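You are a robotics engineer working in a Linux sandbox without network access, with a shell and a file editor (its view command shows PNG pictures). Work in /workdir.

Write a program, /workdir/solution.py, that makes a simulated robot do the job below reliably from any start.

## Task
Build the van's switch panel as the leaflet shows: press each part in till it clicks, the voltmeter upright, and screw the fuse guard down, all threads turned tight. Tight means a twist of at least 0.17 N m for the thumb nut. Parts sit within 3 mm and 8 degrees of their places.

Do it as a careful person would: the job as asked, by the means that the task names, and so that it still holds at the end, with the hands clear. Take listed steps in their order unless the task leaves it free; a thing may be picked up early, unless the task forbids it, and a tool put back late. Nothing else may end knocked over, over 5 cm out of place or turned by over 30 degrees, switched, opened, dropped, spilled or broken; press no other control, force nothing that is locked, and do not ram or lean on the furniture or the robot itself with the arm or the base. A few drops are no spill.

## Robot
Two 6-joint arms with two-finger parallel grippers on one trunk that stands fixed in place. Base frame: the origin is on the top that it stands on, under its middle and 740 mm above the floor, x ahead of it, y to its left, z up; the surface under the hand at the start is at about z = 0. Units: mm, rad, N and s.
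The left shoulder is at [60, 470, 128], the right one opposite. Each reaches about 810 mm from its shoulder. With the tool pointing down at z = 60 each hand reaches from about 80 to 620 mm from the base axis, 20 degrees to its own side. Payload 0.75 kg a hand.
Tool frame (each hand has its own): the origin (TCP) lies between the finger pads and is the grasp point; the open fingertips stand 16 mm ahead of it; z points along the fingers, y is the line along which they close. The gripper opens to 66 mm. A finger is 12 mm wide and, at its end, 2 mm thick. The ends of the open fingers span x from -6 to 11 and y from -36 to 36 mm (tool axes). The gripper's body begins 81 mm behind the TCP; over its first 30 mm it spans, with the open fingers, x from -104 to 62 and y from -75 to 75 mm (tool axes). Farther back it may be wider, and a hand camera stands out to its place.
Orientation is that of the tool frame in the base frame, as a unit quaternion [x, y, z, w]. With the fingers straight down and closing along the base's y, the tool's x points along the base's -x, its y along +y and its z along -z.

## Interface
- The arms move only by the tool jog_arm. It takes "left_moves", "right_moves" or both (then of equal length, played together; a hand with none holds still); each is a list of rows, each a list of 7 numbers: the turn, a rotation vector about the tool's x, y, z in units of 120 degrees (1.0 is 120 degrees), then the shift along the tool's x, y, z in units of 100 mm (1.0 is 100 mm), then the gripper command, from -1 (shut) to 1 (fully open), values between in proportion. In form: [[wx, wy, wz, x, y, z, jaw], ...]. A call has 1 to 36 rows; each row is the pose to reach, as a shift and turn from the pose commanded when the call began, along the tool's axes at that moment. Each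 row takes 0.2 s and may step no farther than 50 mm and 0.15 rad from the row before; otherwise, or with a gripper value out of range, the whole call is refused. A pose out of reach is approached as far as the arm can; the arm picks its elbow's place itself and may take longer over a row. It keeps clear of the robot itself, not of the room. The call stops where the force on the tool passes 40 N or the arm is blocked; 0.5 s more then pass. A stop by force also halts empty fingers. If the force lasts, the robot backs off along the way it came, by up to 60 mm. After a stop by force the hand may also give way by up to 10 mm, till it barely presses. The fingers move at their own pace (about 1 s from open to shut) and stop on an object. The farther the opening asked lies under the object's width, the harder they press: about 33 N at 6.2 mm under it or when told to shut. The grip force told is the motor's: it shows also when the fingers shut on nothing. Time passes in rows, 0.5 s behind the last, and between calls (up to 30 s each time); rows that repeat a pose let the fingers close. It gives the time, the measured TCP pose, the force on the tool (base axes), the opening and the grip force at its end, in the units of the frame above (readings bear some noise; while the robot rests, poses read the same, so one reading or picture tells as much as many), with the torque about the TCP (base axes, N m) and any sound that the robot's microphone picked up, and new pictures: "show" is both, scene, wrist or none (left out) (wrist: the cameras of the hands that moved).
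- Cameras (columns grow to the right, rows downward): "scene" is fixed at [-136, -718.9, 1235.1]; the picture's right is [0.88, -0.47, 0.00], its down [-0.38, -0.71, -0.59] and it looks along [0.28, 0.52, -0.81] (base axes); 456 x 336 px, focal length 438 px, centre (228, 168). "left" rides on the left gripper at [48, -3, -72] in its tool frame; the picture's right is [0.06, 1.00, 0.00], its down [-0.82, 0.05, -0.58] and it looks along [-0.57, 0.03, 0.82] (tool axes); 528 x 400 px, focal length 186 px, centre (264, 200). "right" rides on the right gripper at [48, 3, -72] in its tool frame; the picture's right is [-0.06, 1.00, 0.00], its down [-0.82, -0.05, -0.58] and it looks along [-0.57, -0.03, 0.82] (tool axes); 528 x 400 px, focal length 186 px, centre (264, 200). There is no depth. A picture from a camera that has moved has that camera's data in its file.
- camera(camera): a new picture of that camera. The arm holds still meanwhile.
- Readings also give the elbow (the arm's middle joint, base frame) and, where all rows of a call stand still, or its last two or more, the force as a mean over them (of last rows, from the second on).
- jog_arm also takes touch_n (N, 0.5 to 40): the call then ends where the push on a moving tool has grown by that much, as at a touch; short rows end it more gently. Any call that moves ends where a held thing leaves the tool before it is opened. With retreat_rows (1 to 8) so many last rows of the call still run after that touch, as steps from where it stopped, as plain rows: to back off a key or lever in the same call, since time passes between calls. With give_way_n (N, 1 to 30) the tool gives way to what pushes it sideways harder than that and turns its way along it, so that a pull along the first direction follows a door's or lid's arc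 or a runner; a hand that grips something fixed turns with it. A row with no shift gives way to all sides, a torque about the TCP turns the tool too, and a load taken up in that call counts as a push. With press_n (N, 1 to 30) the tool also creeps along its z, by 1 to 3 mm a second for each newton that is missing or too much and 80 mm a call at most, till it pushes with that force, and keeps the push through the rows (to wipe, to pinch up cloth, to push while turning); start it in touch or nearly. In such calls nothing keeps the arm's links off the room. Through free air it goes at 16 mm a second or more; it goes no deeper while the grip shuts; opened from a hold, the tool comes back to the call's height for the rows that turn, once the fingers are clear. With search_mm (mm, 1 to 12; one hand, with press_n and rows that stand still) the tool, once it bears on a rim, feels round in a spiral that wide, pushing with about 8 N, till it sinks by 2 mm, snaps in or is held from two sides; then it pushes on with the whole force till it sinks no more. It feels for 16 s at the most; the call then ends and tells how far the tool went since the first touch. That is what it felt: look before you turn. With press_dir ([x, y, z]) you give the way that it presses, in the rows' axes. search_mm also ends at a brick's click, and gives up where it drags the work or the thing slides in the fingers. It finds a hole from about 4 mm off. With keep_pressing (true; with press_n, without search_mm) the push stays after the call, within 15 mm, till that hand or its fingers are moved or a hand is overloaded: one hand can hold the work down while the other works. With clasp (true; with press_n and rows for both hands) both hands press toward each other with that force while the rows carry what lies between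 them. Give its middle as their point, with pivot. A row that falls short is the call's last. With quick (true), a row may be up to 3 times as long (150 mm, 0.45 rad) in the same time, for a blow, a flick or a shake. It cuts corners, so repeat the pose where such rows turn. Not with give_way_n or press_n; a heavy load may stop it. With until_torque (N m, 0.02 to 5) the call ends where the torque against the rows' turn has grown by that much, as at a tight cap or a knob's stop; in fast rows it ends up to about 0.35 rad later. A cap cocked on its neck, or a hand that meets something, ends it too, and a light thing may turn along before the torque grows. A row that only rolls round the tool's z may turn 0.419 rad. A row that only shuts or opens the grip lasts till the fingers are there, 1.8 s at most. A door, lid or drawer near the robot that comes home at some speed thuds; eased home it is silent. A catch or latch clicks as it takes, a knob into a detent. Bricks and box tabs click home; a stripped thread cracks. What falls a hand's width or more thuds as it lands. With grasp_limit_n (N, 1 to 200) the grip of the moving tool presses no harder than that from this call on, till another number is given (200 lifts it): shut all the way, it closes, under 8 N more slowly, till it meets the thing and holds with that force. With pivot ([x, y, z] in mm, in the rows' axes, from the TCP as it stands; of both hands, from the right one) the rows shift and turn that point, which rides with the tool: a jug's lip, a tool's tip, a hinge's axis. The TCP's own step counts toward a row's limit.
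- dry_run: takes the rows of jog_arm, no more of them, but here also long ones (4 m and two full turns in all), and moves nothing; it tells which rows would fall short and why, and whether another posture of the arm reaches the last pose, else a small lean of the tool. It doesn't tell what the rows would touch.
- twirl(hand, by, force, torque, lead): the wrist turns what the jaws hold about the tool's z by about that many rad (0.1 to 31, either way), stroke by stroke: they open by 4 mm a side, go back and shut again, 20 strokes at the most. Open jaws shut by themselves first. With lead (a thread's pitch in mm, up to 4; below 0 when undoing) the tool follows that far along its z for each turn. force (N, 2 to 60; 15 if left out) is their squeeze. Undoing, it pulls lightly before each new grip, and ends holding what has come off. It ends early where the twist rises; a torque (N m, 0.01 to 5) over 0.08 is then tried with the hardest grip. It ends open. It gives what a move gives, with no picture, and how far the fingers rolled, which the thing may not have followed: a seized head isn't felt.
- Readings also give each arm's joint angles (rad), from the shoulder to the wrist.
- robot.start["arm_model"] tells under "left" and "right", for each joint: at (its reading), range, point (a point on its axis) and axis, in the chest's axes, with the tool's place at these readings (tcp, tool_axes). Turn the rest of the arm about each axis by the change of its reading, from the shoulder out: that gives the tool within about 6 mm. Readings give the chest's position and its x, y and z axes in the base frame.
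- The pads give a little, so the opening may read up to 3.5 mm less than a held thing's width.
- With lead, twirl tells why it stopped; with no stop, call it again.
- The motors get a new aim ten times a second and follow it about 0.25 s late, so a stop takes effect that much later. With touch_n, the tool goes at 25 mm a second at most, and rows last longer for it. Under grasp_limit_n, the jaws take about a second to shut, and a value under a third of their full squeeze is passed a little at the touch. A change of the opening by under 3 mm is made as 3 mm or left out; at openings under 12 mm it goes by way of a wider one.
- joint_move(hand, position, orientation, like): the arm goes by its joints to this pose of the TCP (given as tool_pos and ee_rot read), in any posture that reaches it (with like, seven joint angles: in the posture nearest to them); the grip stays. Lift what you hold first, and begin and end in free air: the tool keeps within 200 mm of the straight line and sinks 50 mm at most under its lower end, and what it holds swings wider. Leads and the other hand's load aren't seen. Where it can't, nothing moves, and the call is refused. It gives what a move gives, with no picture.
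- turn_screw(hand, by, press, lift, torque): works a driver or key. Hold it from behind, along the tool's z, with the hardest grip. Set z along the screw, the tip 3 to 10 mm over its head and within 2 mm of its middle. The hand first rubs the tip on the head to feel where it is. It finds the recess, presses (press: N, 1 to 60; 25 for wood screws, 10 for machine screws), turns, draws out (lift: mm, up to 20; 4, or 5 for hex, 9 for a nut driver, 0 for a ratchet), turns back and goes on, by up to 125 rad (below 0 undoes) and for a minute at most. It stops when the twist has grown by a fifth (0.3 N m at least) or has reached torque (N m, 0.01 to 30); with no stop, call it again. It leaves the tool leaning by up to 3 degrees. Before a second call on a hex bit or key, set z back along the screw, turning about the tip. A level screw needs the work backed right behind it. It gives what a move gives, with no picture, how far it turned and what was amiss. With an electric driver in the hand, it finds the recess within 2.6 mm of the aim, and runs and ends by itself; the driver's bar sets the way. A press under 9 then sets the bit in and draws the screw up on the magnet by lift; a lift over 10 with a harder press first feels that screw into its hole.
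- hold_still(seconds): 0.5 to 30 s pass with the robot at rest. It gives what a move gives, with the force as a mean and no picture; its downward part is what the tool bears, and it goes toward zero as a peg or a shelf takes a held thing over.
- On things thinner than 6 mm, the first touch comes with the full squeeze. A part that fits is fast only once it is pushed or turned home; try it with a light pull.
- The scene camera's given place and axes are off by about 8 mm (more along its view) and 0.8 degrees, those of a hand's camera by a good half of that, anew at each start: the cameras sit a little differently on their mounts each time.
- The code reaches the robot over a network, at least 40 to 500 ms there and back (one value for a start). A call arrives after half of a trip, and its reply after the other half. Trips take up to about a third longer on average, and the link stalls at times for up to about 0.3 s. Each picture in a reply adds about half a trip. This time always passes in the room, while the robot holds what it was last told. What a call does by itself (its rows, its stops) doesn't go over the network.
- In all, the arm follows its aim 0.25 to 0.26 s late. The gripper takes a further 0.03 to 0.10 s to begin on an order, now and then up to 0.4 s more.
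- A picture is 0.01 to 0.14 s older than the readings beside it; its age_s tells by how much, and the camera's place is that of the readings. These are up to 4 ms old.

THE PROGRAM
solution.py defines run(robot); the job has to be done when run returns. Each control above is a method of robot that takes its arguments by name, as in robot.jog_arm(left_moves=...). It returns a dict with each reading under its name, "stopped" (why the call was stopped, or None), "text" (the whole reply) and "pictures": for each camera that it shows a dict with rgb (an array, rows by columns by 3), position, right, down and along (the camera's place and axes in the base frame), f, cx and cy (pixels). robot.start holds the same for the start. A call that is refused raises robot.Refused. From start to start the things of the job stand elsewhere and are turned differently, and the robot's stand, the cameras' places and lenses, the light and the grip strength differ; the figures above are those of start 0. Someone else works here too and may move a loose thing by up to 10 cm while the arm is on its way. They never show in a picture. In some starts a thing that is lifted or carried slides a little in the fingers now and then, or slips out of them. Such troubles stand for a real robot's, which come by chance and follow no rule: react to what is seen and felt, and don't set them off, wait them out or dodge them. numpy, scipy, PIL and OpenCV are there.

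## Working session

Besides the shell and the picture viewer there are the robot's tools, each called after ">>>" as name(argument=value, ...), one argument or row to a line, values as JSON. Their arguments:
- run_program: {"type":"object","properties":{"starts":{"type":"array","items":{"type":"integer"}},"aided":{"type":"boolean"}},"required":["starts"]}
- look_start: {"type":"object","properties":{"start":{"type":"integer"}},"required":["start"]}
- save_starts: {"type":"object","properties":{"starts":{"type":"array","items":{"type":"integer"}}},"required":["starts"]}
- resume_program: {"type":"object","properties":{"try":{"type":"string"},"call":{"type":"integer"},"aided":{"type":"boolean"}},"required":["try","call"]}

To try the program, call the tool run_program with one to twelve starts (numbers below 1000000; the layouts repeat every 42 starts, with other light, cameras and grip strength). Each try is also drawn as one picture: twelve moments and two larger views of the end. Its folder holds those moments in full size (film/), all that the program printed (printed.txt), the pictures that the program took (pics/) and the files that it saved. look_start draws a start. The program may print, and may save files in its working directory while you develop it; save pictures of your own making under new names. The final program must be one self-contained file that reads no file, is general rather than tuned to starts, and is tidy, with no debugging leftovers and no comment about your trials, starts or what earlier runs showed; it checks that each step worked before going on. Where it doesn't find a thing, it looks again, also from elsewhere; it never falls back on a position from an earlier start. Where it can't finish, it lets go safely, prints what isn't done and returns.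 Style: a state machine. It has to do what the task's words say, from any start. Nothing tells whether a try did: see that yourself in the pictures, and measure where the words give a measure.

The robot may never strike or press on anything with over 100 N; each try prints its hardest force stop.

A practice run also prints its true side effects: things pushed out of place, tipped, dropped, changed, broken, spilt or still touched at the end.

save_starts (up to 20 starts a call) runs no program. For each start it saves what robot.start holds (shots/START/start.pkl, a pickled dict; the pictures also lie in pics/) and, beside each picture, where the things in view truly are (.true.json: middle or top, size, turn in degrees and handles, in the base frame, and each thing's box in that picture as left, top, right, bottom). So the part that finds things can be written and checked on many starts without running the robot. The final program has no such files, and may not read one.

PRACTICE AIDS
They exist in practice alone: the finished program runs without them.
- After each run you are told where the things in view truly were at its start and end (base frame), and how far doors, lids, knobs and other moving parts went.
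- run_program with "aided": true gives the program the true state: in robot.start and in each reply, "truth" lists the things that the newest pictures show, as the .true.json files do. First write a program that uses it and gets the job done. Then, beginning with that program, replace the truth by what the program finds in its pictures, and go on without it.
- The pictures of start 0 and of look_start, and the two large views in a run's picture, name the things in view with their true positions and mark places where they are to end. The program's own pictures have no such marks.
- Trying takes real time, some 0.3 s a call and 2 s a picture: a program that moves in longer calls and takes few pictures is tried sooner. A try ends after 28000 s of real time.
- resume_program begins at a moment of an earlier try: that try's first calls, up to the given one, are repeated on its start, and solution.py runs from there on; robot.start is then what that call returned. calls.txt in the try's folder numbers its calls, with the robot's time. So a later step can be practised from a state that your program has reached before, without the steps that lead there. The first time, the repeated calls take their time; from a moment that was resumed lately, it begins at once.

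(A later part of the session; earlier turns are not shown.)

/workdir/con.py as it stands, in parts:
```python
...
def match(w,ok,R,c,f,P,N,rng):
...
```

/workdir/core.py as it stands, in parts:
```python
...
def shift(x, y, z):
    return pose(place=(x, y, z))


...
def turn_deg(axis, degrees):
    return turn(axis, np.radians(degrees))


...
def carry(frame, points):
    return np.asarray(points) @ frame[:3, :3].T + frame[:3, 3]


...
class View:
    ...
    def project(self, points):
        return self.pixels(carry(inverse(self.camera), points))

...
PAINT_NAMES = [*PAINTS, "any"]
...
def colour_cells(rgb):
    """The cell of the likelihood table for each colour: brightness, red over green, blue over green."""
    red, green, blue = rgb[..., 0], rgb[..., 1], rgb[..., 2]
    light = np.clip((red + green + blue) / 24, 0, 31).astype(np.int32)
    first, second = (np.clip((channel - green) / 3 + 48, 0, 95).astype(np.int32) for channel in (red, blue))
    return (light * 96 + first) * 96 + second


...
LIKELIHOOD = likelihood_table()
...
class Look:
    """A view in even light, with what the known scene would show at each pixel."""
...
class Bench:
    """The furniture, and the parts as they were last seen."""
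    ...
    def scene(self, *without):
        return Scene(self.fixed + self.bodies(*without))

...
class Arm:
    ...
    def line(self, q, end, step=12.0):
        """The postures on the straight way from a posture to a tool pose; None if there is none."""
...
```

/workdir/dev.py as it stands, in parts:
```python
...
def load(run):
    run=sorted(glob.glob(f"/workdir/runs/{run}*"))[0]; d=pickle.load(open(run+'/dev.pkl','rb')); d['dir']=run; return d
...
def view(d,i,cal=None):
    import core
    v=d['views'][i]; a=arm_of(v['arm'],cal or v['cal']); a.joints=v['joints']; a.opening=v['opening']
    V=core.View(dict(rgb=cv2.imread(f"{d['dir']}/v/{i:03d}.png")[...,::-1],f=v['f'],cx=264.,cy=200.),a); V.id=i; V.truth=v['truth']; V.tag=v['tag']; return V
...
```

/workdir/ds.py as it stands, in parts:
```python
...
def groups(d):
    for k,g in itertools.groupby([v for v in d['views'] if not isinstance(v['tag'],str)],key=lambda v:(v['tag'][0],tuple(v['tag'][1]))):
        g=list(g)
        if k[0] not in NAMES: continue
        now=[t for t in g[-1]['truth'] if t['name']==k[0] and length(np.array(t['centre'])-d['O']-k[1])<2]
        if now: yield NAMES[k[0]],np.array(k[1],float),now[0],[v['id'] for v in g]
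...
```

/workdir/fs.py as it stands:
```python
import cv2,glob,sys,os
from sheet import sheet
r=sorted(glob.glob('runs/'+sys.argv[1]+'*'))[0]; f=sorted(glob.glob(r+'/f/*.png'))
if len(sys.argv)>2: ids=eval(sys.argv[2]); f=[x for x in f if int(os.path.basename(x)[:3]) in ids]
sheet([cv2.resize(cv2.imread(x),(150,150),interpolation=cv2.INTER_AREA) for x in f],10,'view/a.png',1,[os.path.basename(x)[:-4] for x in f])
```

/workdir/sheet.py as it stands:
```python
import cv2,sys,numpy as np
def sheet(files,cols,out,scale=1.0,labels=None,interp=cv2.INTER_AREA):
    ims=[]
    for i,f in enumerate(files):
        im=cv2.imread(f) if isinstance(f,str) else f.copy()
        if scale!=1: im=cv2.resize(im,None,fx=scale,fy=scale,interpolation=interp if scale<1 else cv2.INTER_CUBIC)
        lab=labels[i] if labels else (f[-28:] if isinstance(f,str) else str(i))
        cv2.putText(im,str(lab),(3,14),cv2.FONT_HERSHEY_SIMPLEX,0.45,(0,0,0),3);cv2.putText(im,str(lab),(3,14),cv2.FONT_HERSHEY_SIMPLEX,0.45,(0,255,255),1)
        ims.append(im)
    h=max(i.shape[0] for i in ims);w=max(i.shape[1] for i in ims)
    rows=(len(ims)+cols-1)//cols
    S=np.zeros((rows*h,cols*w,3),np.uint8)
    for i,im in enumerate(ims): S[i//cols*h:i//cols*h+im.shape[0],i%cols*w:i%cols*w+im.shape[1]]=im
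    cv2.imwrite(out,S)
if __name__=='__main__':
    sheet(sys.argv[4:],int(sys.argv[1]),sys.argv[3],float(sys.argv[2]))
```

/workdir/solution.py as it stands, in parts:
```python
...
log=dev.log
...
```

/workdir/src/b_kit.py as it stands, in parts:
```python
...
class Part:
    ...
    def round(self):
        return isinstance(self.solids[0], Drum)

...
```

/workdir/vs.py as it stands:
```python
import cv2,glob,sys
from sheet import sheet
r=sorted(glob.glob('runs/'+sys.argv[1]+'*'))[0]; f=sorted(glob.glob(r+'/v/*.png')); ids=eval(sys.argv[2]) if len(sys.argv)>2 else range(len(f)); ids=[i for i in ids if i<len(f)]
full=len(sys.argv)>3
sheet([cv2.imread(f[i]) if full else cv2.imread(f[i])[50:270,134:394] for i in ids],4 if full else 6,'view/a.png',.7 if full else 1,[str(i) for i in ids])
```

```bash
cd /workdir; wc -l runs/021*/log.txt; sed -n 1,125p runs/021*/log.txt | cut -c1-210 | sed 's/  */ /g'
```

```text
631 runs/021_start2/log.txt
== calibrate [] call 0 t None cpu 0 view 0
left 10 [ 0.37 0. 0.01 -1.53 1.24 1.75] [-0.25 0.32 -0.63] [-6.29 -0.79 9.49] [-336.15 18.26 -0.15]
right 10 [ 0.25 -0.1 0. -0.81 0.5 1.7 ] [ 0.07 0.09 -0.01] [-0.85 1.01 1.9 ] [-338.57 20.69 -0.36]
== survey [] call 24 t 105.3 cpu 4 view 20
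found outlet 0.81 [-147.11 -277.88 26.63] 0
found red rocker 0.8 [-85.22 443.5 17.02] 55
found blue rocker 0.76 [-144.69 203.3 20.95] 81
found green rocker 0.76 [-37.27 300.27 21.9 ] 83
found charger 0.74 [ -7.23 -302. 26.87] 0
found yellow rocker 0.73 [-134.06 -19.76 20.7 ] 82
found voltmeter 0.58 [ -73.72 -282.79 26.9 ] 3
found knob 0.84 [-101.95 -205.71 17.37] 3
found left nut 0.83 [-141.82 -95. 15.93] 1
found right nut 0.8 [-115.02 -145.9 16.14] 2
found blue fuse 0.76 [ 60.18 226.73 12.1 ] 91
found brown fuse 0.75 [ 41.33 298.2 12.11] 91
found red fuse 0.74 [ 54.67 397.54 12.74] 85
found orange fuse 0.63 [127.16 253.15 12.08] 90
found guard 0.76 [ 64.82 -309.75 18.51] 0
lost: []
== choose [] call 47 t 203.0 cpu 27 view 40
== locate [yellow rocker] call 47 t 203.0 cpu 27 view 40
close v40 q 0.72 [-133.7 -19.8 21.3] [ 0.33 -0.07 0.65] 83 truth [-134. -20. 21.] yaw 111.0 tilt 84
== pick [yellow rocker] call 51 t 243.1 cpu 29 view 43
plan 5.4 left tilt 90 lean 7 True 10.0
pre v43 q 0.73 [-133.6 -20. 21.4] [ 0.08 -0.19 0.02] truth [-134. -20. 21.] yaw 111.0 tilt 84
at grasp 0.5 [-0.24 0.22 -0.32] [ 0.3 -0.5 0.6]
closed 42.8 43.2 [-0.26 0.34 -0.76]
== decide [yellow rocker] call 61 t 269.7 cpu 38 view 44
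hand v44 q 0.74 [-135.1 -18.5 49.7] [ 0.03 0. 0. -0.04 -0.15 -0.36] 42.8 truth [-135. -19. 49.] yaw 113.0 tilt 85
decide 5.4 [-112. 0. 21.] 1.9442731578254404
== put_down [yellow rocker] call 62 t 269.7 cpu 41 view 45
hand v45 q 0.75 [-112. 0.1 42.3] [ 0.02 0. 0. -0.07 -0.3 -0.17] 42.8 truth [-112. 0. 42.] yaw -156.0 tilt 93
put [-0.29 0.22 0.92] [0.6 0. 5.8]
== choose [yellow rocker] call 69 t 286.4 cpu 42 view 46
== locate [yellow rocker] call 69 t 286.4 cpu 42 view 46
close v46 q 0.74 [-111.8 2.2 21.3] [1.07 0.93 0.79] 83 truth [-112. 2. 21.] yaw 31.0 tilt 84
== pick [yellow rocker] call 74 t 306.8 cpu 43 view 49
plan 2.2 right tilt 37 lean 45 True 10.0
pre v49 q 0.71 [-112.2 2.1 20.1] [-0.48 -0.07 -1.21] truth [-112. 2. 21.] yaw 31.0 tilt 84
at grasp 0.9 [-0.64 -0.01 -0.47] [-0.3 -1.6 -0.4]
closed 42.8 43.2 [-0.72 0.87 0.18]
== decide [yellow rocker] call 87 t 333.8 cpu 44 view 50
hand v50 q 0.71 [-112.7 2.8 49.3] [ 0.01 0. -0. -0.11 0.12 0.29] 42.8 truth [-112. 3. 50.] yaw 28.0 tilt 84
decide 1.1 [ 33.9 108. 48.7] 37.929727992809184
== insert [yellow rocker] call 88 t 333.8 cpu 44 view 51
hand v51 q 0.13 [ 34.5 109.4 79.2] [ 0.01 -0.01 -0.01 -0.02 0.74 2.63] 42.8 truth [ 34. 109. 75.] yaw -91.0 tilt 4
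SETBACK it has shifted in the fingers
== recover [yellow rocker] call 92 t 345.2 cpu 44 view 52
== decide [yellow rocker] call 95 t 349.6 cpu 44 view 52
hand v52 q 0.30 [ 35.1 109.6 111.1] [ 0.02 -0. -0.01 -0.08 0.75 2.43] 42.8 truth [ 35. 109. 107.] yaw -91.0 tilt 4
decide 3.7 [-112. 0. 26.] 37.929727992809184
== put_down [yellow rocker] call 96 t 349.6 cpu 47 view 53
hand v53 q 0.49 [-114.3 1.2 48.3] [ 0.09 -0.01 -0.01 0.15 1.29 2.19] 42.8 truth [-114. 1. 45.] yaw 150.0 tilt 4
put [-0.56 -1.13 2.99] [-2.1 -1.1 5.6]
== choose [yellow rocker] call 104 t 375.9 cpu 47 view 54
== locate [yellow rocker] call 104 t 375.9 cpu 47 view 54
close v54 q 0.72 [-113.7 -0.7 28.2] [-0.08 -0.03 2.15] 0 truth [-114. 0. 26.] yaw 149.0 tilt 0
== pick [yellow rocker] call 108 t 393.8 cpu 49 view 57
plan 0.1 left tilt 0 lean 0 True 10.0
pre v57 q 0.78 [-112.8 -0.3 28.4] [0.81 0.36 0.22] truth [-114. 0. 26.] yaw 149.0 tilt 0
at grasp 0.6 [ 0.39 -0.08 0.37] [ 0. -0.1 0.2]
closed 42.8 43.2 [-0.11 -0.01 -1.33]
== decide [yellow rocker] call 118 t 420.7 cpu 49 view 58
hand v58 q 0.77 [-112.8 -0.3 58.2] [0.01 0.01 0. 0.04 0.11 0.06] 42.8 truth [-113. -1. 58.] yaw 149.0 tilt 0
decide 0.0 [ 33.9 108. 48.7] 0.5172833646755444
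== insert [yellow rocker] call 119 t 420.7 cpu 49 view 59
hand v59 q 0.67 [ 33.6 108.5 76.5] [-0.01 -0. -0. 0.03 -0.1 0.07] 42.8 truth [ 33. 109. 75.] yaw 90.0 tilt 2
console [ 0.25 -0.16 0.27]
start [ 0.11 0.22 24.01]
reply stopped in row 2 (left hand): it sank and bears again, or is held from two sides; the commanded pose is now the measured one {"left joints allow a turn about the tool's z of": [5.411, -0.524], 'the left t
hand v60 q 0.59 [ 34.2 107.8 55.7] [-0. -0. 0. 0.07 0.01 0.13] 42.8 truth [ 34. 108. 54.] yaw 90.0 tilt 1
in [-0.01 -0.01 0. 0.1 -0.03 6.69] 0.9954445829093124
== inspect [yellow rocker] call 133 t 459.5 cpu 50 view 61
seat v61 q 0.43 [ 34.5 107.6 57.7] [ 0.01 0. 0. 0.56 -0.39 9.01] truth [ 34. 108. 54.] yaw 90.0 tilt 1
== press [yellow rocker] call 134 t 459.5 cpu 50 view 62
push 0.0 [-0.1 -0.03 11.25] [-1. 1.1 -0.9] []
push 5.0 [-0.61 0.18 6.79] [-0.3 0.6 0.9] []
push 6.0 [-0.07 -0.46 6.4 ] [-0.5 1.1 7.6] []
push 11.0 [-0.1 -0.52 6.34] [-0.5 0.3 15. ] []
push 16.0 [-0.23 -0.49 5.12] [-1.6 -0.4 16.6] []
push 21.0 [-0.43 -0.5 -0.12] [-0.1 1. 20.1] ['snap']
push 22.0 [-0.38 -0.58 -0.25] [-2.2 2.1 25.5] ['snap']
home v62 q 0.52 [ 34.5 107.9 49.9] [-0. 0. -0. 0.6 -0.12 1.16] truth [ 34. 108. 48.] yaw 90.0 tilt 0
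== choose [yellow rocker] call 152 t 481.4 cpu 50 view 63
== locate [blue rocker] call 152 t 481.4 cpu 50 view 63
close v63 q 0.77 [-144.4 203.6 20.6] [ 0.25 0.32 -0.36] 81 truth [-145. 203. 20.] yaw -168.0 tilt 83
== pick [blue rocker] call 156 t 502.0 cpu 51 view 66
plan 2.6 left tilt 52 lean 29 True 10.0
pre v66 q 0.79 [-144.2 203.9 20.6] [ 0.19 0.29 -0.01] truth [-145. 203. 20.] yaw -168.0 tilt 83
at grasp 0.5 [-0.04 -0.28 -0.4 ] [ 1.2 -0.1 0.6]
closed 42.8 43.2 [-0.77 -0.77 -1.38]
== decide [blue rocker] call 163 t 516.9 cpu 51 view 67
hand v67 q 0.79 [-142.1 202.3 50.9] [ 0.01 -0. 0. 0.08 0.94 0.49] 42.8 truth [-142. 202. 51.] yaw -165.0 tilt 83
decide 2.2 [33.9 69. 48.7] 53.050724763153084
== insert [blue rocker] call 164 t 516.9 cpu 52 view 68
hand v68 q 0.64 [33.7 69.9 76.1] [ 0.04 0. -0. -0.08 0.52 0.58] 42.8 truth [34. 69. 75.] yaw 90.0 tilt 1
console [-0.05 0.15 0.17]
start [ 0.57 -0.13 23.92]
reply stopped in row 2 (left hand): it sank and bears again, or is held from two sides; the commanded pose is now the measured one {"left joints allow a turn about the tool's z of": [4.014, -1.92], 'the left to
hand v69 q 0.61 [34.3 69. 56.9] [ 0. 0. 0. 0.12 -0.21 -0.15] 42.8 truth [34. 69. 56.] yaw 90.0 tilt 1
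in [-0.03 -0. 0. 0.41 -0.13 8.01] 1.5347486493549987
== inspect [blue rocker] call 175 t 545.7 cpu 52 view 70
seat v70 q 0.65 [34.2 69.2 56.8] [-0. 0.01 -0. 0.3 0.21 8.06] truth [34. 69. 56.] yaw 90.0 tilt 1
== press [blue rocker] call 176 t 545.7 cpu 52 view 71
push 0.0 [ 1.97 -0.35 10.19] [-0.5 -0.2 0.3] []
push 5.0 [ 1.88 -0.36 8.18] [-0.4 -0.2 3.7] []
push 6.0 [ 1.58 -0.33 7.97] [ 0. -0.1 4.3] []
push 11.0 [ 1.67 -0.52 7.1 ] [ 0.7 -0.8 9.8] []
push 16.0 [ 0.86 -0.45 5.17] [ 0.7 -2.4 14.3] []
push 17.0 [ 1.42 -0.72 0.15] [ 1.4 -2.4 15.1] ['snap']
push 18.0 [ 1.51 -0.78 0.05] [ 2.8 -4.2 18.5] ['snap']
home v71 q 0.57 [34.2 68.8 49.6] [-0.01 0. -0. 0.27 -0.2 0.94] truth [34. 69. 48.] yaw 90.0 tilt 0
== choose [blue rocker] call 195 t 573.4 cpu 52 view 72
== locate [green rocker] call 195 t 573.4 cpu 52 view 72
close v72 q 0.74 [-37.3 300.4 20.7] [-0.03 0.11 -1.16] 83 truth [-37. 300. 21.] yaw -175.0 tilt 84
== pick [green rocker] call 199 t 592.3 cpu 54 view 75
plan 2.5 left tilt 45 lean 38 True 10.0
pre v75 q 0.74 [-37.6 300. 20.6] [-0.29 -0.37 -0.09] truth [-37. 300. 21.] yaw -175.0 tilt 84
at grasp 2.4 [1.92 1.14 0.21] [-1.3 -0.3 0.8]
closed 42.8 43.2 [2.4 1.37 0.22]
== decide [green rocker] call 208 t 612.1 cpu 54 view 76
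hand v76 q 0.71 [-38.4 299.4 49.2] [ 0. -0.01 0. 0.28 0.27 -2.27] 42.8 truth [-38. 299. 50.] yaw -174.0 tilt 85
decide 1.7 [33.9 30. 48.7] 44.71459349038593
== insert [green rocker] call 209 t 612.1 cpu 54 view 77
```

```bash
cd /workdir; python3 - <<'E'
import os,glob,re
import numpy as np
L=[re.match(r'== (\w+) \[(.*)\] call (\d+) t (\S+) cpu (\d+) view (\d+)',l) for l in open('runs/021_start2/log.txt')]; L=[m.groups() for m in L if m]
seen={}
for s,p,c,t,cpu,v in L:
    if t!='None' and c not in seen: seen[c]=(int(c),float(t),int(cpu),int(v),os.path.getmtime(f'runs/021_start2/m/{c}.pkl'),s,p)
R=list(seen.values()); A=np.array([r[:5] for r in R]); print(A[-1]-A[0]); D=np.diff(A,axis=0)
print(np.linalg.lstsq(D[:,:4],D[:,4],rcond=None)[0])
import collections
by=collections.defaultdict(list)
for r,d in zip(R,D): by[r[5]].append(d)
for k,v in by.items(): print(k,len(v),np.mean(v,0).round(1))
for r in sorted(glob.glob('runs/012*')):
    f=sorted(glob.glob(r+'/v/*.png')); import time; print(r,len(f),time.strftime('%H:%M:%S',time.gmtime(os.path.getmtime(f[0]))),time.strftime('%H:%M:%S',time.gmtime(os.path.getmtime(f[-1]))),open(r+'/calls.txt').read().split('\n')[-2])
E
nproc; uptime
```

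```text
[ 981.         2349.4         151.          235.         2487.93231535]
[ 0.50670523  0.92570331 -0.05823684 -0.67798329]
survey 1 [23.  97.7 23.  20.  88.5]
choose 31 [ 4.5 22.   1.5  2.9 15.4]
pick 29 [10.2 20.8  0.7  0.9 16.5]
decide 34 [1.  0.  1.4 1.  2. ]
put_down 15 [ 7.3 17.5  0.3  1.  16.8]
insert 17 [ 9.6 25.1  0.5  1.7 45.6]
recover 14 [2.6 3.7 0.  0.  4.8]
inspect 12 [1.  0.  0.2 1.  0.7]
press 9 [18.8 24.9  0.   1.  30.1]
runs/012_start10 87 17:45:19 17:51:12 98 491.8 s jog_arm
runs/012_start11 88 17:45:07 17:50:58 101 473.6 s jog_arm
runs/012_start12 88 17:45:17 17:50:55 98 459.4 s jog_arm
runs/012_start2 88 17:45:31 17:51:22 100 489.1 s jog_arm
runs/012_start3 88 17:45:18 17:51:11 96 472.7 s jog_arm
runs/012_start4 53 17:45:18 17:48:36 60 266.2 s jog_arm
runs/012_start5 88 17:45:07 17:51:06 99 508.6 s jog_arm
runs/012_start7 88 17:45:32 17:51:50 104 485.1 s jog_arm
runs/012_start8 49 17:45:07 17:48:21 59 274.0 s jog_arm
runs/012_start9 88 17:45:08 17:50:36 97 457.7 s jog_arm
2
 20:26:04 up  4:07,  0 users,  load average: 0.00, 0.06, 0.11
```

```bash
cd /workdir
cat > lg.sh <<'E'
#!/bin/bash
# lg.sh run from to : compact log
sed -n "${2:-1},${3:-9999}p" $(ls -d runs/$1* | head -1)/log.txt | sed -E "s/stopped in row [0-9]+ \((left|right) hand\): //; s/; the commanded pose is now the measured one/ CM/; s/\"(left|right) joints allow a turn about the tool's z of\": \[[^]]*\],? ?//; s/the (left|right) tool went since the first touch/went/; s/ cpu [0-9]+ view [0-9]+//; s/([0-9]\.[0-9]{2})[0-9]+/\1/g; s/  */ /g; s/\[ /[/g; s/ \]/]/g" | grep -v "^== \(choose\|decide\|inspect\|recover\)" | cut -c1-${4:-200}
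E
chmod +x lg.sh; grep -n "== locate" runs/021*/log.txt | cut -c1-50 | tr '\n' ' '; ./lg.sh 021 185 330 | grep -v "^at grasp\|^closed\|^start\|^decide\|^pre"
```

```text
22:== locate [yellow rocker] call 47 t 203.0 cpu 2 36:== locate [yellow rocker] call 69 t 286.4 cpu 4 57:== locate [yellow rocker] call 104 t 375.9 cpu  86:== locate [blue rocker] call 152 t 481.4 cpu 50 115:== locate [green rocker] call 195 t 573.4 cpu  144:== locate [red rocker] call 240 t 666.8 cpu 55 174:== locate [voltmeter] call 292 t 770.7 cpu 57  210:== locate [charger] call 343 t 860.0 cpu 60 vi 239:== locate [outlet] call 392 t 947.9 cpu 63 vie 269:== locate [knob] call 439 t 1045.6 cpu 66 view 297:== locate [orange fuse] call 484 t 1140.6 cpu  318:== locate [orange fuse] call 520 t 1238.9 cpu  332:== locate [orange fuse] call 544 t 1301.5 cpu  339:== locate [orange fuse] call 553 t 1333.7 cpu  353:== locate [orange fuse] call 579 t 1397.8 cpu  360:== locate [orange fuse] call 588 t 1427.0 cpu  382:== locate [orange fuse] call 622 t 1519.2 cpu  416:== locate [orange fuse] call 662 t 1606.1 cpu  423:== locate [orange fuse] call 668 t 1625.6 cpu  457:== locate [red fuse] call 719 t 1716.0 cpu 100 483:== locate [red fuse] call 757 t 1805.6 cpu 106 504:== locate [red fuse] call 791 t 1888.3 cpu 112 518:== locate [red fuse] call 816 t 1954.3 cpu 117 532:== locate [red fuse] call 840 t 2016.0 cpu 122 546:== locate [red fuse] call 864 t 2074.2 cpu 126 560:== locate [red fuse] call 889 t 2138.9 cpu 132 574:== locate [red fuse] call 912 t 2204.3 cpu 137 588:== locate [red fuse] call 937 t 2269.1 cpu 142 602:== locate [red fuse] call 961 t 2330.8 cpu 148 609:== locate [red fuse] call 970 t 2359.9 cpu 150 == insert [voltmeter] call 308 t 809.0
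hand v95 q 0.31 [33. -79. 78.8] [-0.04 -0. -0. 0.11 -0.66 1.04] 34.3 truth [34. -78. 75.] yaw -78.0 tilt 4
dial 45.76
console [0.11 -0.03 0.27]
reply it sank and bears again, or is held from two sides CM {'went': [0.0, -0.6, -21.0]} [-1.1 -0.7 2.5] 34.2 [-0.62 -0.86 3.39]
hand v96 q 0.40 [33.3 -78.8 50.2] [-0.02 0. 0. -0.07 -0.01 -0.64] 34.2 truth [34. -78. 48.] yaw -82.0 tilt 3
dial 45.07
in [0. 0.01 -0.01 0.1 -1.05 2.75] 0.64
seat v97 q 0.36 [33.9 -78.2 48.1] [0.05 -0.05 -0. 0.05 -0.23 0.89] truth [34. -78. 47.] yaw -82.0 tilt 0
dial -1.92
== press [voltmeter] call 323 t 835.8
push 0.0 [0.9 -0.18 4.91] [-1. -1.2 0.3] []
push 5.0 [0.02 -0.35 2.] [0. 0.8 0.4] []
push 6.0 [0.1 -0.69 1.02] [-0.1 -1.8 5.7] []
push 11.0 [0.1 -0.71 0.92] [0.4 -0.2 10.4] []
push 16.0 [0.12 -0.5 0.71] [0. -0.3 16.9] []
push 21.0 [0.22 -0.34 0.64] [-1.1 -1.2 21.2] []
push 26.0 [-0.05 -0.38 -0.32] [-1.1 -0.7 23.8] ['snap']
push 31.0 [-0.08 -0.41 -0.38] [-0.9 -0.5 35.8] ['snap']
home v98 q 0.39 [33.6 -78.4 48.3] [0.05 -0.05 0. -0.33 -0.36 1.1] truth [34. -78. 46.] yaw -82.0 tilt 0
dial -1.03
== locate [charger] call 343 t 860.0
close v99 q 0.73 [-7.1 -302.1 27.1] [0.12 -0.05 0.18] 0 truth [-7. -302. 26.] yaw 10.0 tilt 0
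== pick [charger] call 347 t 878.5
plan 0.0 right tilt 0 lean 0 True 10.0
hand v103 q 0.75 [-7.2 -302.5 57.6] [0. 0. -0. -0.11 0.09 -0.17] 34.2 truth [-7. -302. 57.] yaw 10.0 tilt 0
== insert [charger] call 359 t 896.1
hand v104 q 0.68 [34.9 -131. 74.5] [-0.01 -0. -0. 0.04 0.02 -0.33] 34.2 truth [35. -131. 74.] yaw 12.0 tilt 0
console [0.21 -0.16 -0.04]
reply it sank and bears again, or is held from two sides CM {'went': [-0.9, -0.8, -21.8]} [-0.8 -0.6 5.2] 34.2 [0.63 0.68 1.]
hand v105 q 0.62 [34.7 -129.7 48.1] [-0.02 0. -0. -0.07 -0.26 -0.03] 34.2 truth [35. -130. 47.] yaw 13.0 tilt 0
in [-0. -0. 0.02 0.56 0.42 0.97] 0.14
seat v106 q 0.62 [34.2 -129.9 48.4] [-0.02 0.01 0. 0.33 0.06 1.21] truth [34. -130. 47.] yaw 13.0 tilt 0
== press [charger] call 373 t 924.8
push 0.0 [1.11 0.58 3.67] [0.1 0.9 -0.9] []
push 5.0 [-0.16 0.3 1.04] [0.1 0.5 2.8] []
push 6.0 [0.05 0.23 0.93] [-0.9 -0.1 6.5] []
push 11.0 [-0.03 0.26 0.76] [-0.1 -1.1 13.2] []
push 16.0 [-0.07 0.18 0.64] [0.4 0.8 16.] []
push 21.0 [-0.61 -0.14 -0.37] [-0.3 1.4 21.5] ['snap']
push 26.0 [-0.61 -0.15 -0.46] [-0.1 -0.5 30.1] ['snap']
home v107 q 0.61 [34.1 -130.1 47.2] [-0.01 0. -0. 0.22 -0.11 -0.01] truth [34. -130. 46.] yaw 13.0 tilt 0
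== locate [outlet] call 392 t 947.9
close v108 q 0.80 [-147. -278.1 26.6] [0.15 -0.24 -0.04] 0 truth [-147. -278. 26.] yaw 95.0 tilt 0
== pick [outlet] call 396 t 969.0
plan 0.0 right tilt 0 lean 0 True 10.0
hand v112 q 0.85 [-146.3 -276.3 56.2] [0. 0. 0. -0.05 -0.09 0.11] 34.3 truth [-146. -276. 55.] yaw 95.0 tilt 0
== insert [outlet] call 408 t 986.7
hand v113 q 0.70 [-39.4 -130.9 75.7] [-0. -0. -0. -0.02 -0.06 0.04] 34.3 truth [-39. -131. 75.] yaw -162.0 tilt 0
console [0.27 -0.25 -0.04]
reply None {'went': [-1.1, -0.7, 0.2]} [6.2 -4. 7.4] 34.3 [-1.41 -0.35 1.19]
hand v114 q 0.67 [-41.1 -130.1 48.4] [0. -0. -0. 0.02 0.53 0.04] 34.3 truth [-41. -129. 47.] yaw -167.0 tilt 1
in [-0.01 -0.01 -0.04 -1.37 0.18 1.22] 1.08
seat v115 q 0.67 [-40.7 -130.1 48.3] [0. -0.02 0. -0.72 -0.07 1.08] truth [-41. -130. 47.] yaw -166.0 tilt 0
== press [outlet] call 419 t 1021.0
push 0.0 [1.59 0.2 6.44] [1.1 1.6 1.4] []
push 5.0 [0.14 -1.21 4.23] [-0.5 0.3 1.] []
push 6.0 [0.39 -1.13 1.64] [-0.7 0.1 0.4] []
push 7.0 [0.3 -1.21 0.62] [0.3 -1.4 5.5] []
push 12.0 [0.31 -1.2 0.53] [0.1 -1.2 12.3] []
push 17.0 [0.38 -0.99 0.23] [0.1 0.1 16.8] []
push 22.0 [0.44 -1.14 -0.57] [-1.1 -1. 24.4] ['snap']
push 27.0 [0.42 -1.09 -0.68] [-0.9 -2. 25.4] ['snap']
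home v116 q 0.66 [-40.4 -130.5 47.2] [0.01 -0.01 0. -0.44 -0.47 0.01] truth [-41. -129. 46.] yaw -166.0 tilt 0
== locate [knob] call 439 t 1045.6
close v117 q 0.88 [-101.9 -206. 17.8] [0.04 -0.33 0.39] 1 truth [-102. -205. 17.] yaw 5.0 tilt 0
== pick [knob] call 445 t 1072.2
plan 0.0 right tilt 0 lean 1 True 10.0
hand v121 q 0.85 [-100.6 -207.6 45.9] [0.01 0. 0. -0.03 1. -1.04] 23.0 truth [-100. -207. 46.] yaw 5.0 tilt 0
== insert [knob] call 454 t 1089.6
hand v122 q 0.86 [-39.9 -85.2 79.1] [0. -0. 0. -0.06 0.16 -0.47] 23.0 truth [-40. -84. 79.] yaw -178.0 tilt 1
console [-0.31 -0.24 0.11]
reply it sank and bears again, or is held from two sides CM {'went': [-1.3, -0.5, -7.5]} [0.4 -0.1 2.5] 23.0 [-0.03 -0.21 1.56]
hand v123 q 0.78 [-40.3 -85.4 65.3] [-0. -0. -0. 0.02 0.06 -0.06] 23.0 truth [-40. -86. 65.] yaw -178.0 tilt 1
in [0.02 -0.02 -0.01 -0.01 -0.15 1.5] 1.74
seat v124 q 0.86 [-40.3 -85.2 65.7] [0.01 0. 0. -0.32 -0.18 2.] truth [-40. -85. 65.] yaw -178.0 tilt 0
== press [knob] call 470 t 1122.7
push 0.0 [-0.53 0.35 5.14] [-1. -0.8 0.5] []
push 5.0 [-0.22 0.81 3.71] [0.6 0.1 0.1] []
push 10.0 [-0.53 0.48 1.91] [0. 0. 11.7] []
push 11.0 [-0.43 0.37 1.94] [-0.7 -0.3 13.3] []
push 16.0 [-0.88 0.19 0.74] [-0.3 -0.2 16.1] ['snap']
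push 21.0 [-0.91 0.24 0.67] [0.9 0.1 21.4] ['snap']
home v125 q 0.86 [-40.4 -85. 63.2] [0. -0. -0. -0.44 0. -0.51] truth [-40. -85. 64.] yaw -178.0 tilt 0
== locate [orange fuse] call 484 t 1140.6
close v126 q 0.75 [126.9 253.2 12.2] [-0.23 0.09 0.13] 89 truth [127. 253. 12.] yaw -54.0 tilt 90
== pick [orange fuse] call 490 t 1170.5
plan 2.9 left tilt 45 lean 44 True 10.0
hand v130 q 0.54 [126.7 251.8 43.3] [0.01 0. 0. 0. 0.29 0.16] 17.9 truth [128. 253. 42.] yaw -56.0 tilt 90
== insert [orange fuse] call 504 t 1196.9
hand v131 q 0.32 [-45.3 108.9 72.9] [0.13 -0. -0. 0.18 0.39 -0.99] 17.9 truth [-44. 109. 72.] yaw 91.0 tilt 1
SETBACK it has shifted in the fingers
hand v132 q -0.10 [-42. 108.9 105.3] [-0.12 -0.01 -0. 0.03 -1.47 -0.99] 17.9 truth [-42. 109. 106.] yaw 91.0 tilt 2
== put_down [orange fuse] call 512 t 1216.4
hand v133 q 0.67 [-113.7 122.4 28.5] [-0.11 0. 0. 0.01 -0.02 1.36] 17.9 truth [-112. 122. 27.] yaw -91.0 tilt 83
put [-0.37 1.02 1.36] [-0.2 3.3 5.3]
== locate [orange fuse] call 520 t 1238.9
close v134 q 0.79 [-112.1 121.6 12.3] [1.37 0.05 0.92] 89 truth [-112. 122. 12.] yaw -91.0 tilt 90
== pick [orange fuse] call 525 t 1260.8
plan 2.7 left tilt 37 lean 51 True 10.0
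hand v138 q 0.30 [-112.6 121.2 43.2] [0.01 -0. -0. -0.01 -0.17 0.2] 17.9 truth [-112. 121. 42.] yaw -91.0 tilt 90
== put_down [orange fuse] call 537 t 1286.4
hand v139 q 0.32 [-110.6 2.2 30.8] [0.04 0.01 0.01 0.05 -0.08 0.27] 17.9 truth [-110. 2. 30.] yaw -120.0 tilt 91
put [0.54 -0.42 1.45] [0.6 2.1 0.1]
```

```bash
cd /workdir; python3 fs.py 021 "list(range(49,63))+list(range(66,72))+list(range(90,99))+list(range(129,160))"; ./lg.sh 021 331 470 | grep -v "^at grasp\|^closed\|^start\|^pre"
```

```text
== locate [orange fuse] call 544 t 1301.5
close v140 q 0.77 [-111.1 -0.7 12.4] [1.18 0.4 1.05] 89 truth [-111. 0. 12.] yaw -120.0 tilt 90
== pick [orange fuse] call 549 t 1326.6
plan 2.6 left tilt 30 lean 59 True 10.0
SETBACK the left arm finds no free way
== locate [orange fuse] call 553 t 1333.7
close v143 q 0.78 [-111. -0.8 12.2] [0.13 -0.08 -0.2] 87 truth [-111. 0. 12.] yaw -120.0 tilt 90
== pick [orange fuse] call 558 t 1355.3
plan 2.8 left tilt 45 lean 42 True 10.0
hand v147 q 0.79 [-110.8 -2. 41.9] [-0. -0. 0. 0.03 -0.42 0.52] 17.9 truth [-111. -1. 41.] yaw -120.0 tilt 90
decide 7.1 [-112. 120. 11.35] 44.76
== put_down [orange fuse] call 572 t 1382.6
hand v148 q 0.62 [-112.7 119.2 32.] [-0. -0. 0. 0.01 -0.17 0.07] 17.9 truth [-113. 119. 31.] yaw -90.0 tilt 93
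put [0.43 1.3 1.23] [-0.2 -0.4 0.8]
== locate [orange fuse] call 579 t 1397.8
close v149 q 0.81 [-111. 122.1 12.3] [0.03 0.04 0.96] 89 truth [-111. 123. 12.] yaw -90.0 tilt 90
== pick [orange fuse] call 584 t 1419.9
plan 2.6 left tilt 30 lean 59 True 10.0
SETBACK the left arm finds no free way
== locate [orange fuse] call 588 t 1427.0
close v152 q 0.79 [-111.2 121.9 12.2] [-0.18 -0.12 -0.12] 89 truth [-111. 122. 12.] yaw -90.0 tilt 90
== pick [orange fuse] call 592 t 1447.6
plan 3.3 left tilt 52 lean 37 True 10.0
hand v156 q 0.42 [-112.3 120.6 41.7] [-0. -0. -0. 0.18 -0.51 0.05] 17.9 truth [-112. 121. 41.] yaw -90.0 tilt 90
decide 2.0 [-46. 108. 56.4] 52.40
== insert [orange fuse] call 606 t 1474.9
hand v157 q 0.36 [-43. 107.2 69.4] [0.01 -0. -0. 0.03 -2.74 -1.13] 17.9 truth [-43. 108. 69.] yaw 90.0 tilt 3
console [-0.02 -0.25 0.3]
reply it sank and bears again, or is held from two sides CM {'went': [-3.5, 3.3, -8.4]} [0.4 -0.2 0.2] 17.7 [-2.53 -0.75 0.61]
hand v158 q 0.17 [-48.5 107.2 61.2] [-0.18 -0.01 -0.01 0.08 -0.15 3.94] 17.7 truth [-48. 108. 60.] yaw 87.0 tilt 15
in [-0.04 0.03 -0.02 -0.75 2.53 0.61] 2.78
seat v159 q 0.10 [-46.2 107.8 55.8] [-0. -0. -0. -0.2 0.15 -0.61] truth [-48. 108. 60.] yaw 87.0 tilt 15
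SETBACK it does not stand in its seat
== locate [orange fuse] call 622 t 1519.2
close v160 q 0.32 [-46. 107.1 61.2] [0.15 -0.65 5.37] 37 truth [-48. 108. 60.] yaw 87.0 tilt 15
== pick [orange fuse] call 626 t 1538.7
plan 0.7 left tilt 23 lean 15 True 10.0
hand v164 q 0.48 [-46.1 106.4 90.5] [0.3 -0. 0.01 -0.16 1.33 1.33] 18.0 truth [-47. 107. 90.] yaw 88.0 tilt 13
decide 0.0 [-46. 108. 56.4] 5.24
== insert [orange fuse] call 640 t 1564.6
hand v165 q 0.60 [-45. 107.7 72.2] [0.11 -0. 0.01 -0.14 -0.63 1.9] 18.0 truth [-47. 109. 70.] yaw 93.0 tilt 7
SETBACK it has shifted in the fingers
hand v166 q 0.57 [-44.3 108.4 101.9] [0.01 -0. 0. 0.09 0.31 -0.19] 18.0 truth [-46. 109. 100.] yaw 93.0 tilt 7
decide None None None
SETBACK there is no place for it
hand v167 q 0.60 [-44.5 108.3 101.9] [0. -0. 0. -0.05 0.08 -0.11] 18.0 truth [-46. 109. 100.] yaw 93.0 tilt 7
decide 0.0 [-46. 108. 56.4] 1.41
== insert [orange fuse] call 649 t 1574.6
hand v168 q 0.54 [-46.5 107.3 69.4] [-0. 0. 0. -0.1 -0.07 0.06] 18.0 truth [-48. 108. 67.] yaw 91.0 tilt 2
console [0.13 -0.19 0.17]
reply None {'went': [-0.6, 1.2, -3.4]} [7.5 -7.2 6.4] 17.9 [0.06 -1. 3.29]
hand v169 q 0.60 [-46.1 107.1 61.1] [-0.09 0.01 -0.04 0.2 0.22 1.24] 17.9 truth [-47. 108. 60.] yaw 88.0 tilt 7
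in [-0.13 0.05 -0.02 -0.75 0.2 4.51] 7.92
seat v170 q 0.31 [-46.2 106.8 62.1] [-0.01 -0.03 0. -1.21 0.25 5.73] truth [-46. 107. 60.] yaw 89.0 tilt 6
SETBACK it does not stand in its seat
== locate [orange fuse] call 662 t 1606.1
close v171 q 0.45 [-46.6 106.4 60.8] [-0.4 -0.41 -1.28] 2 truth [-46. 107. 60.] yaw 89.0 tilt 6
seat v174 q 0.27 [-46. 107.8 56.7] [0.01 0. 0. -0.22 0.04 0.27] truth [-46. 107. 60.] yaw 89.0 tilt 6
SETBACK it does not stand in its seat
== locate [orange fuse] call 668 t 1625.6
close v175 q 0.40 [-46.9 106.4 61.2] [-0.89 -1.4 4.53] 4 truth [-46. 107. 60.] yaw 89.0 tilt 6
== pick [orange fuse] call 672 t 1642.1
plan 0.8 left tilt 0 lean 4 True 10.0
hand v179 q 0.58 [-46.5 107.6 90.1] [-0.08 0. -0. -0.02 -1.11 1.51] 17.9 truth [-47. 108. 89.] yaw 89.0 tilt 6
decide None None None
SETBACK there is no place for it
hand v180 q 0.70 [-46.4 107.5 119.5] [0.01 0. -0. -0.04 0.09 -0.07] 17.9 truth [-47. 108. 119.] yaw 89.0 tilt 6
decide 0.0 [-46. 108. 56.4] 4.32
== insert [orange fuse] call 689 t 1663.8
hand v181 q 0.49 [-44.5 107.7 69.7] [-0.08 0. -0. -0.08 -1.1 0.82] 17.9 truth [-46. 109. 69.] yaw 90.0 tilt 1
console [0.11 -0.15 -0.05]
reply None {'went': [-0.7, 1.0, -2.6]} [2.4 3.9 3.8] 17.9 [0.09 -0.26 3.35]
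hand v182 q 0.70 [-45.7 107.6 60.5] [-0.01 0. -0. -0.01 -0.09 0.81] 17.9 truth [-46. 109. 59.] yaw 92.0 tilt 4
in [-0.02 0. 0.02 -0.26 -0.17 4.16] 1.38
seat v183 q 0.56 [-45.8 107.8 60.9] [-0.02 -0.01 0. -0.21 -0.24 4.45] truth [-46. 109. 59.] yaw 92.0 tilt 3
== press [orange fuse] call 700 t 1692.7
push 0.0 [2.35 -1.23 8.5] [0.1 0.3 1.] []
push 5.0 [1.16 0.38 6.14] [0.1 -0.6 0.5] []
push 6.0 [0.99 0.9 3.44] [0.2 0.8 4.6] []
push 7.0 [1.86 -0.1 3.44] [1.1 0.3 6.9] []
push 12.0 [1.91 -0.64 3.55] [-0.3 1.3 16.5] []
push 17.0 [2.08 0.9 -0.02] [2.3 -1.8 16.7] ['snap']
push 18.0 [2.11 0.68 -0.13] [1.6 -0.3 17.1] ['snap']
home v184 q 0.49 [-45.7 107.9 57.] [-0.01 -0. 0. -0.11 -0.29 0.56] truth [-46. 109. 56.] yaw 92.0 tilt 0
== locate [red fuse] call 719 t 1716.0
close v185 q 0.83 [54.8 397.4 12.] [0.17 -0.12 -0.78] 89 truth [56. 398. 12.] yaw 118.0 tilt 90
== pick [red fuse] call 723 t 1735.1
plan 3.0 left tilt 45 lean 44 True 10.0
hand v189 q 0.59 [55.5 396.8 41.7] [-0. 0. -0. 0.05 0.37 -0.84] 17.9 truth [56. 397. 41.] yaw 118.0 tilt 90
decide 1.5 [-46. 69. 56.4] 45.06
== insert [red fuse] call 735 t 1753.0
hand v190 q 0.51 [-45.4 69.6 68.9] [-0. -0. 0. -0.14 0.2 0.12] 17.9 truth [-45. 70. 68.] yaw 89.0 tilt 1
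console [-0.25 -0.36 -0.05]
```

View /workdir/view/a.png

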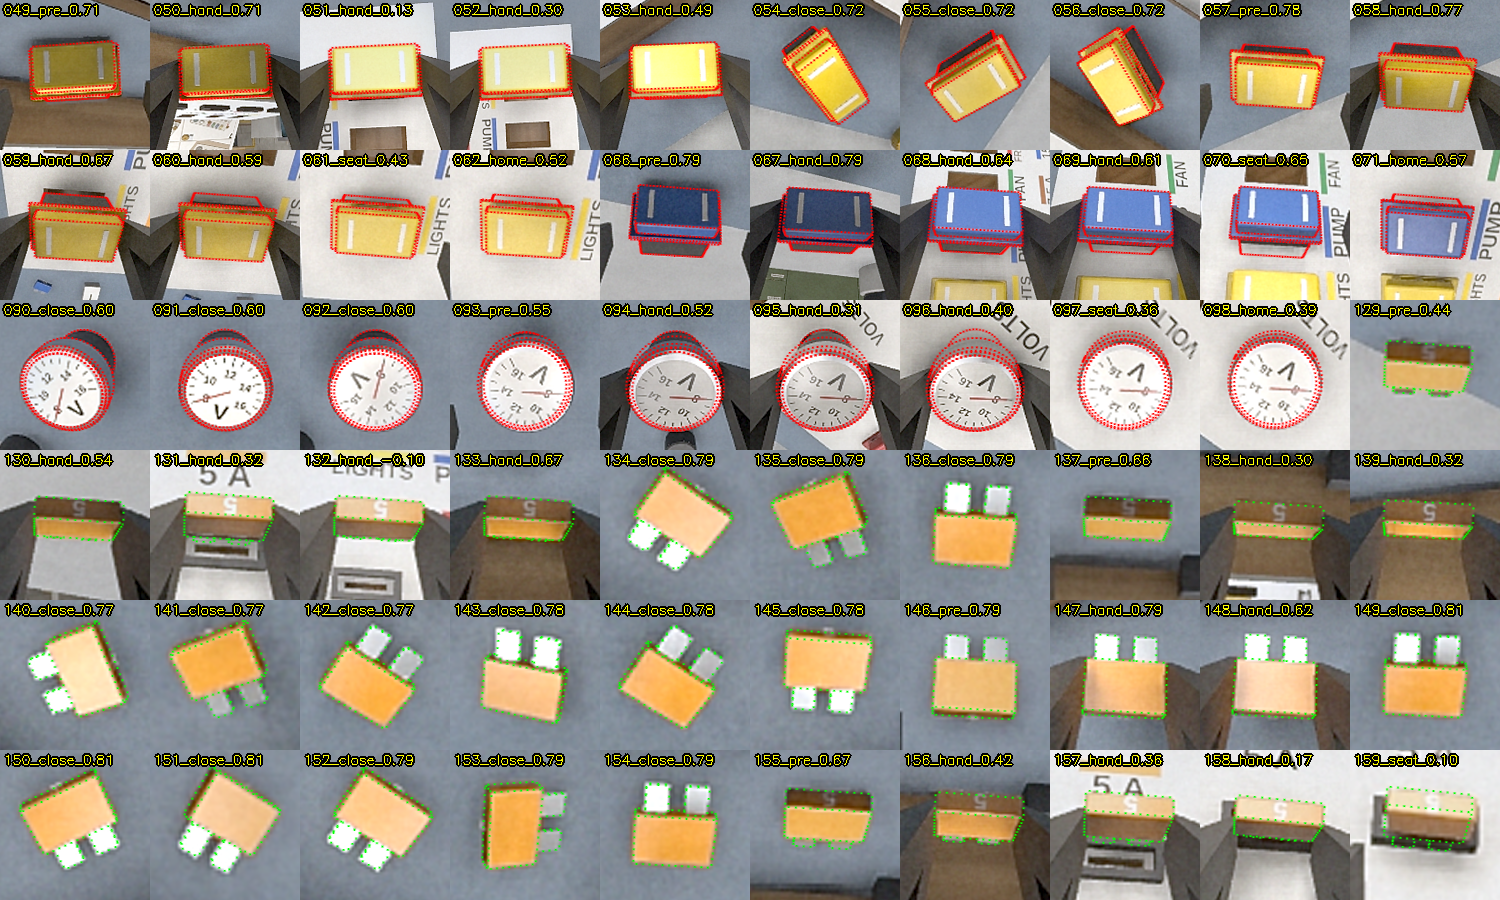

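```bash
cd /workdir; cat > rect.py <<'E'
import dev,cv2,numpy as np
from core import *
def rect(V,P,half,size=400):
    g=(np.arange(size)+.5-size/2)*2*half/size; X,Y=np.meshgrid(-g,-g,indexing='ij'); pts=carry(P,np.stack([X,Y,0*X],-1))
    px=(V.project(pts)-.5).astype(np.float32); return cv2.remap(V.rgb.astype(np.uint8)[...,::-1].copy(),px,None,cv2.INTER_CUBIC)
E
python3 - <<'E'
import dev,cv2
from rect import *
from sheet import sheet
d=dev.load('021'); ims=[]
for i,P in((98,shift(33.9,-78,63.3)),(95,shift(34,-78,91.7)),(91,shift(-73,-283,43)@turn_deg(2,-16+90)),(90,shift(-73,-283,43)@turn_deg(2,-16+90))):
    im=rect(dev.view(d,i),P,22,380); cv2.line(im,(190,0),(190,380),(0,255,0),1); cv2.line(im,(0,190),(380,190),(0,255,0),1); ims.append(im)
for i in(156,157,158,159): ims.append(cv2.resize(cv2.imread(d['dir']+f'/v/{i:03d}.png')[120:240,204:324],(380,380),interpolation=cv2.INTER_CUBIC))
sheet(ims,4,'view/a.png',1)
E
```

```text
(no output)
```

View /workdir/view/a.png

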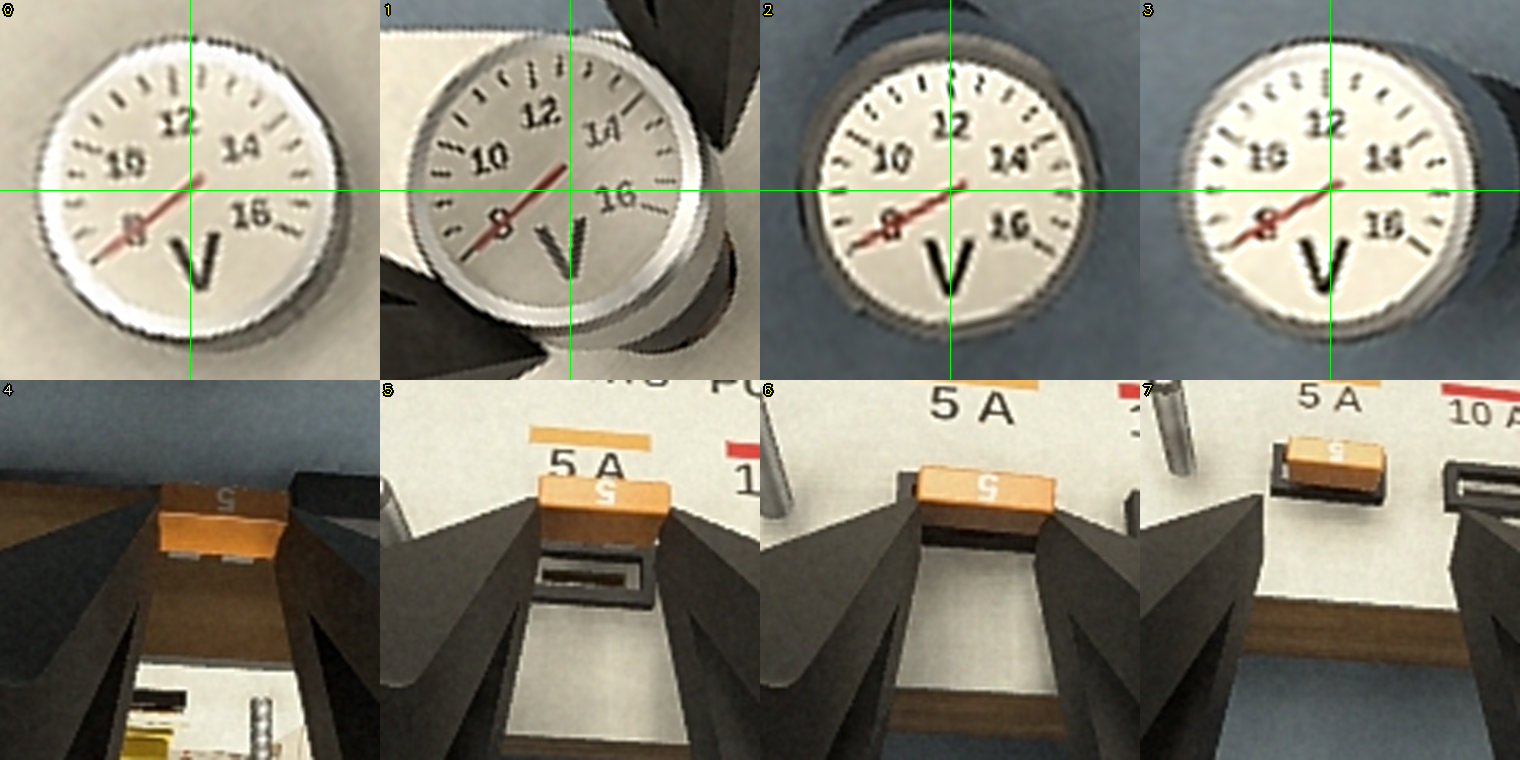

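```bash
cd /workdir; cat > t22.py <<'E'
import dev,cv2,numpy as np
from core import *
d=dev.load('021'); b=Bench(np.array([-337,19,0.]))
for i,(u,v) in ((51,(264,160)),(52,(264,160)),(53,(264,160)),(50,(264,160)),(61,(268,205)),(131,(272,152)),(132,(272,152)),(131,(272,166)),(138,(272,157)),(156,(266,157)),(157,(266,155)),(157,(266,166)),(68,(264,160)),(67,(264,160))):
    V=dev.view(d,i); L=Look(V,b.scene()); 
    c=L.rgb[v-1:v+2,u-1:u+2].mean((0,1)); r=V.rgb[v-1:v+2,u-1:u+2].mean((0,1)); lk=LIKELIHOOD[:,colour_cells(c)]; o=np.argsort(-lk)[:3]
    print(i,r.round(),c.round(),[(PAINT_NAMES[k],round(float(lk[k]),1)) for k in o], 'white',round(float(lk[2]),1))
E
python3 t22.py; python3 vs.py 021 "[50,51,53,61,131,132,138,156,157,68,67,95]"
```

```text
51 [254. 245. 142.] [233. 231. 146.] [('brass', 0.5), ('any', -0.0), ('yellow', -2.1)] white -3.0
52 [246. 236. 137.] [226. 222. 141.] [('brass', 1.1), ('any', -0.0), ('yellow', -1.8)] white -3.0
53 [254. 227.  88.] [302. 277. 118.] [('any', -0.0), ('brass', -0.7), ('yellow', -3.0)] white -3.0
50 [96. 77. 17.] [118.  98.  24.] [('yellow', 2.9), ('any', -0.0), ('brass', -0.3)] white -3.0
61 [209. 201. 177.] [228. 224. 218.] [('white', 4.3), ('steel', 3.2), ('black', 1.0)] white 4.3
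131 [244. 238. 216.] [225. 223. 224.] [('white', 5.0), ('steel', 4.5), ('black', 1.8)] white 5.0
132 [240. 239. 221.] [229. 232. 236.] [('white', 4.6), ('steel', 4.5), ('clear', 1.5)] white 4.6
131 [160. 107.  56.] [154. 104.  61.] [('wood', 2.3), ('orange', 1.9), ('any', -0.0)] white -3.0
138 [106.  81.  58.] [112.  87.  68.] [('wood', 3.5), ('brown', 2.5), ('any', -0.0)] white -3.0
156 [80. 52. 24.] [96. 63. 33.] [('wood', 3.1), ('orange', 2.6), ('any', -0.0)] white -3.0
157 [242. 198. 135.] [237. 197. 147.] [('any', -0.0), ('brass', -1.2), ('orange', -1.2)] white -3.0
157 [99. 65. 36.] [101.  67.  41.] [('wood', 2.6), ('brown', 1.9), ('orange', 1.8)] white -3.0
68 [ 74. 110. 178.] [ 71. 107. 191.] [('blue', 2.1), ('any', -0.0), ('wood', -3.0)] white -3.0
67 [25. 35. 54.] [30. 42. 71.] [('blue', 4.2), ('any', -0.0), ('hole', -0.4)] white -3.0
```

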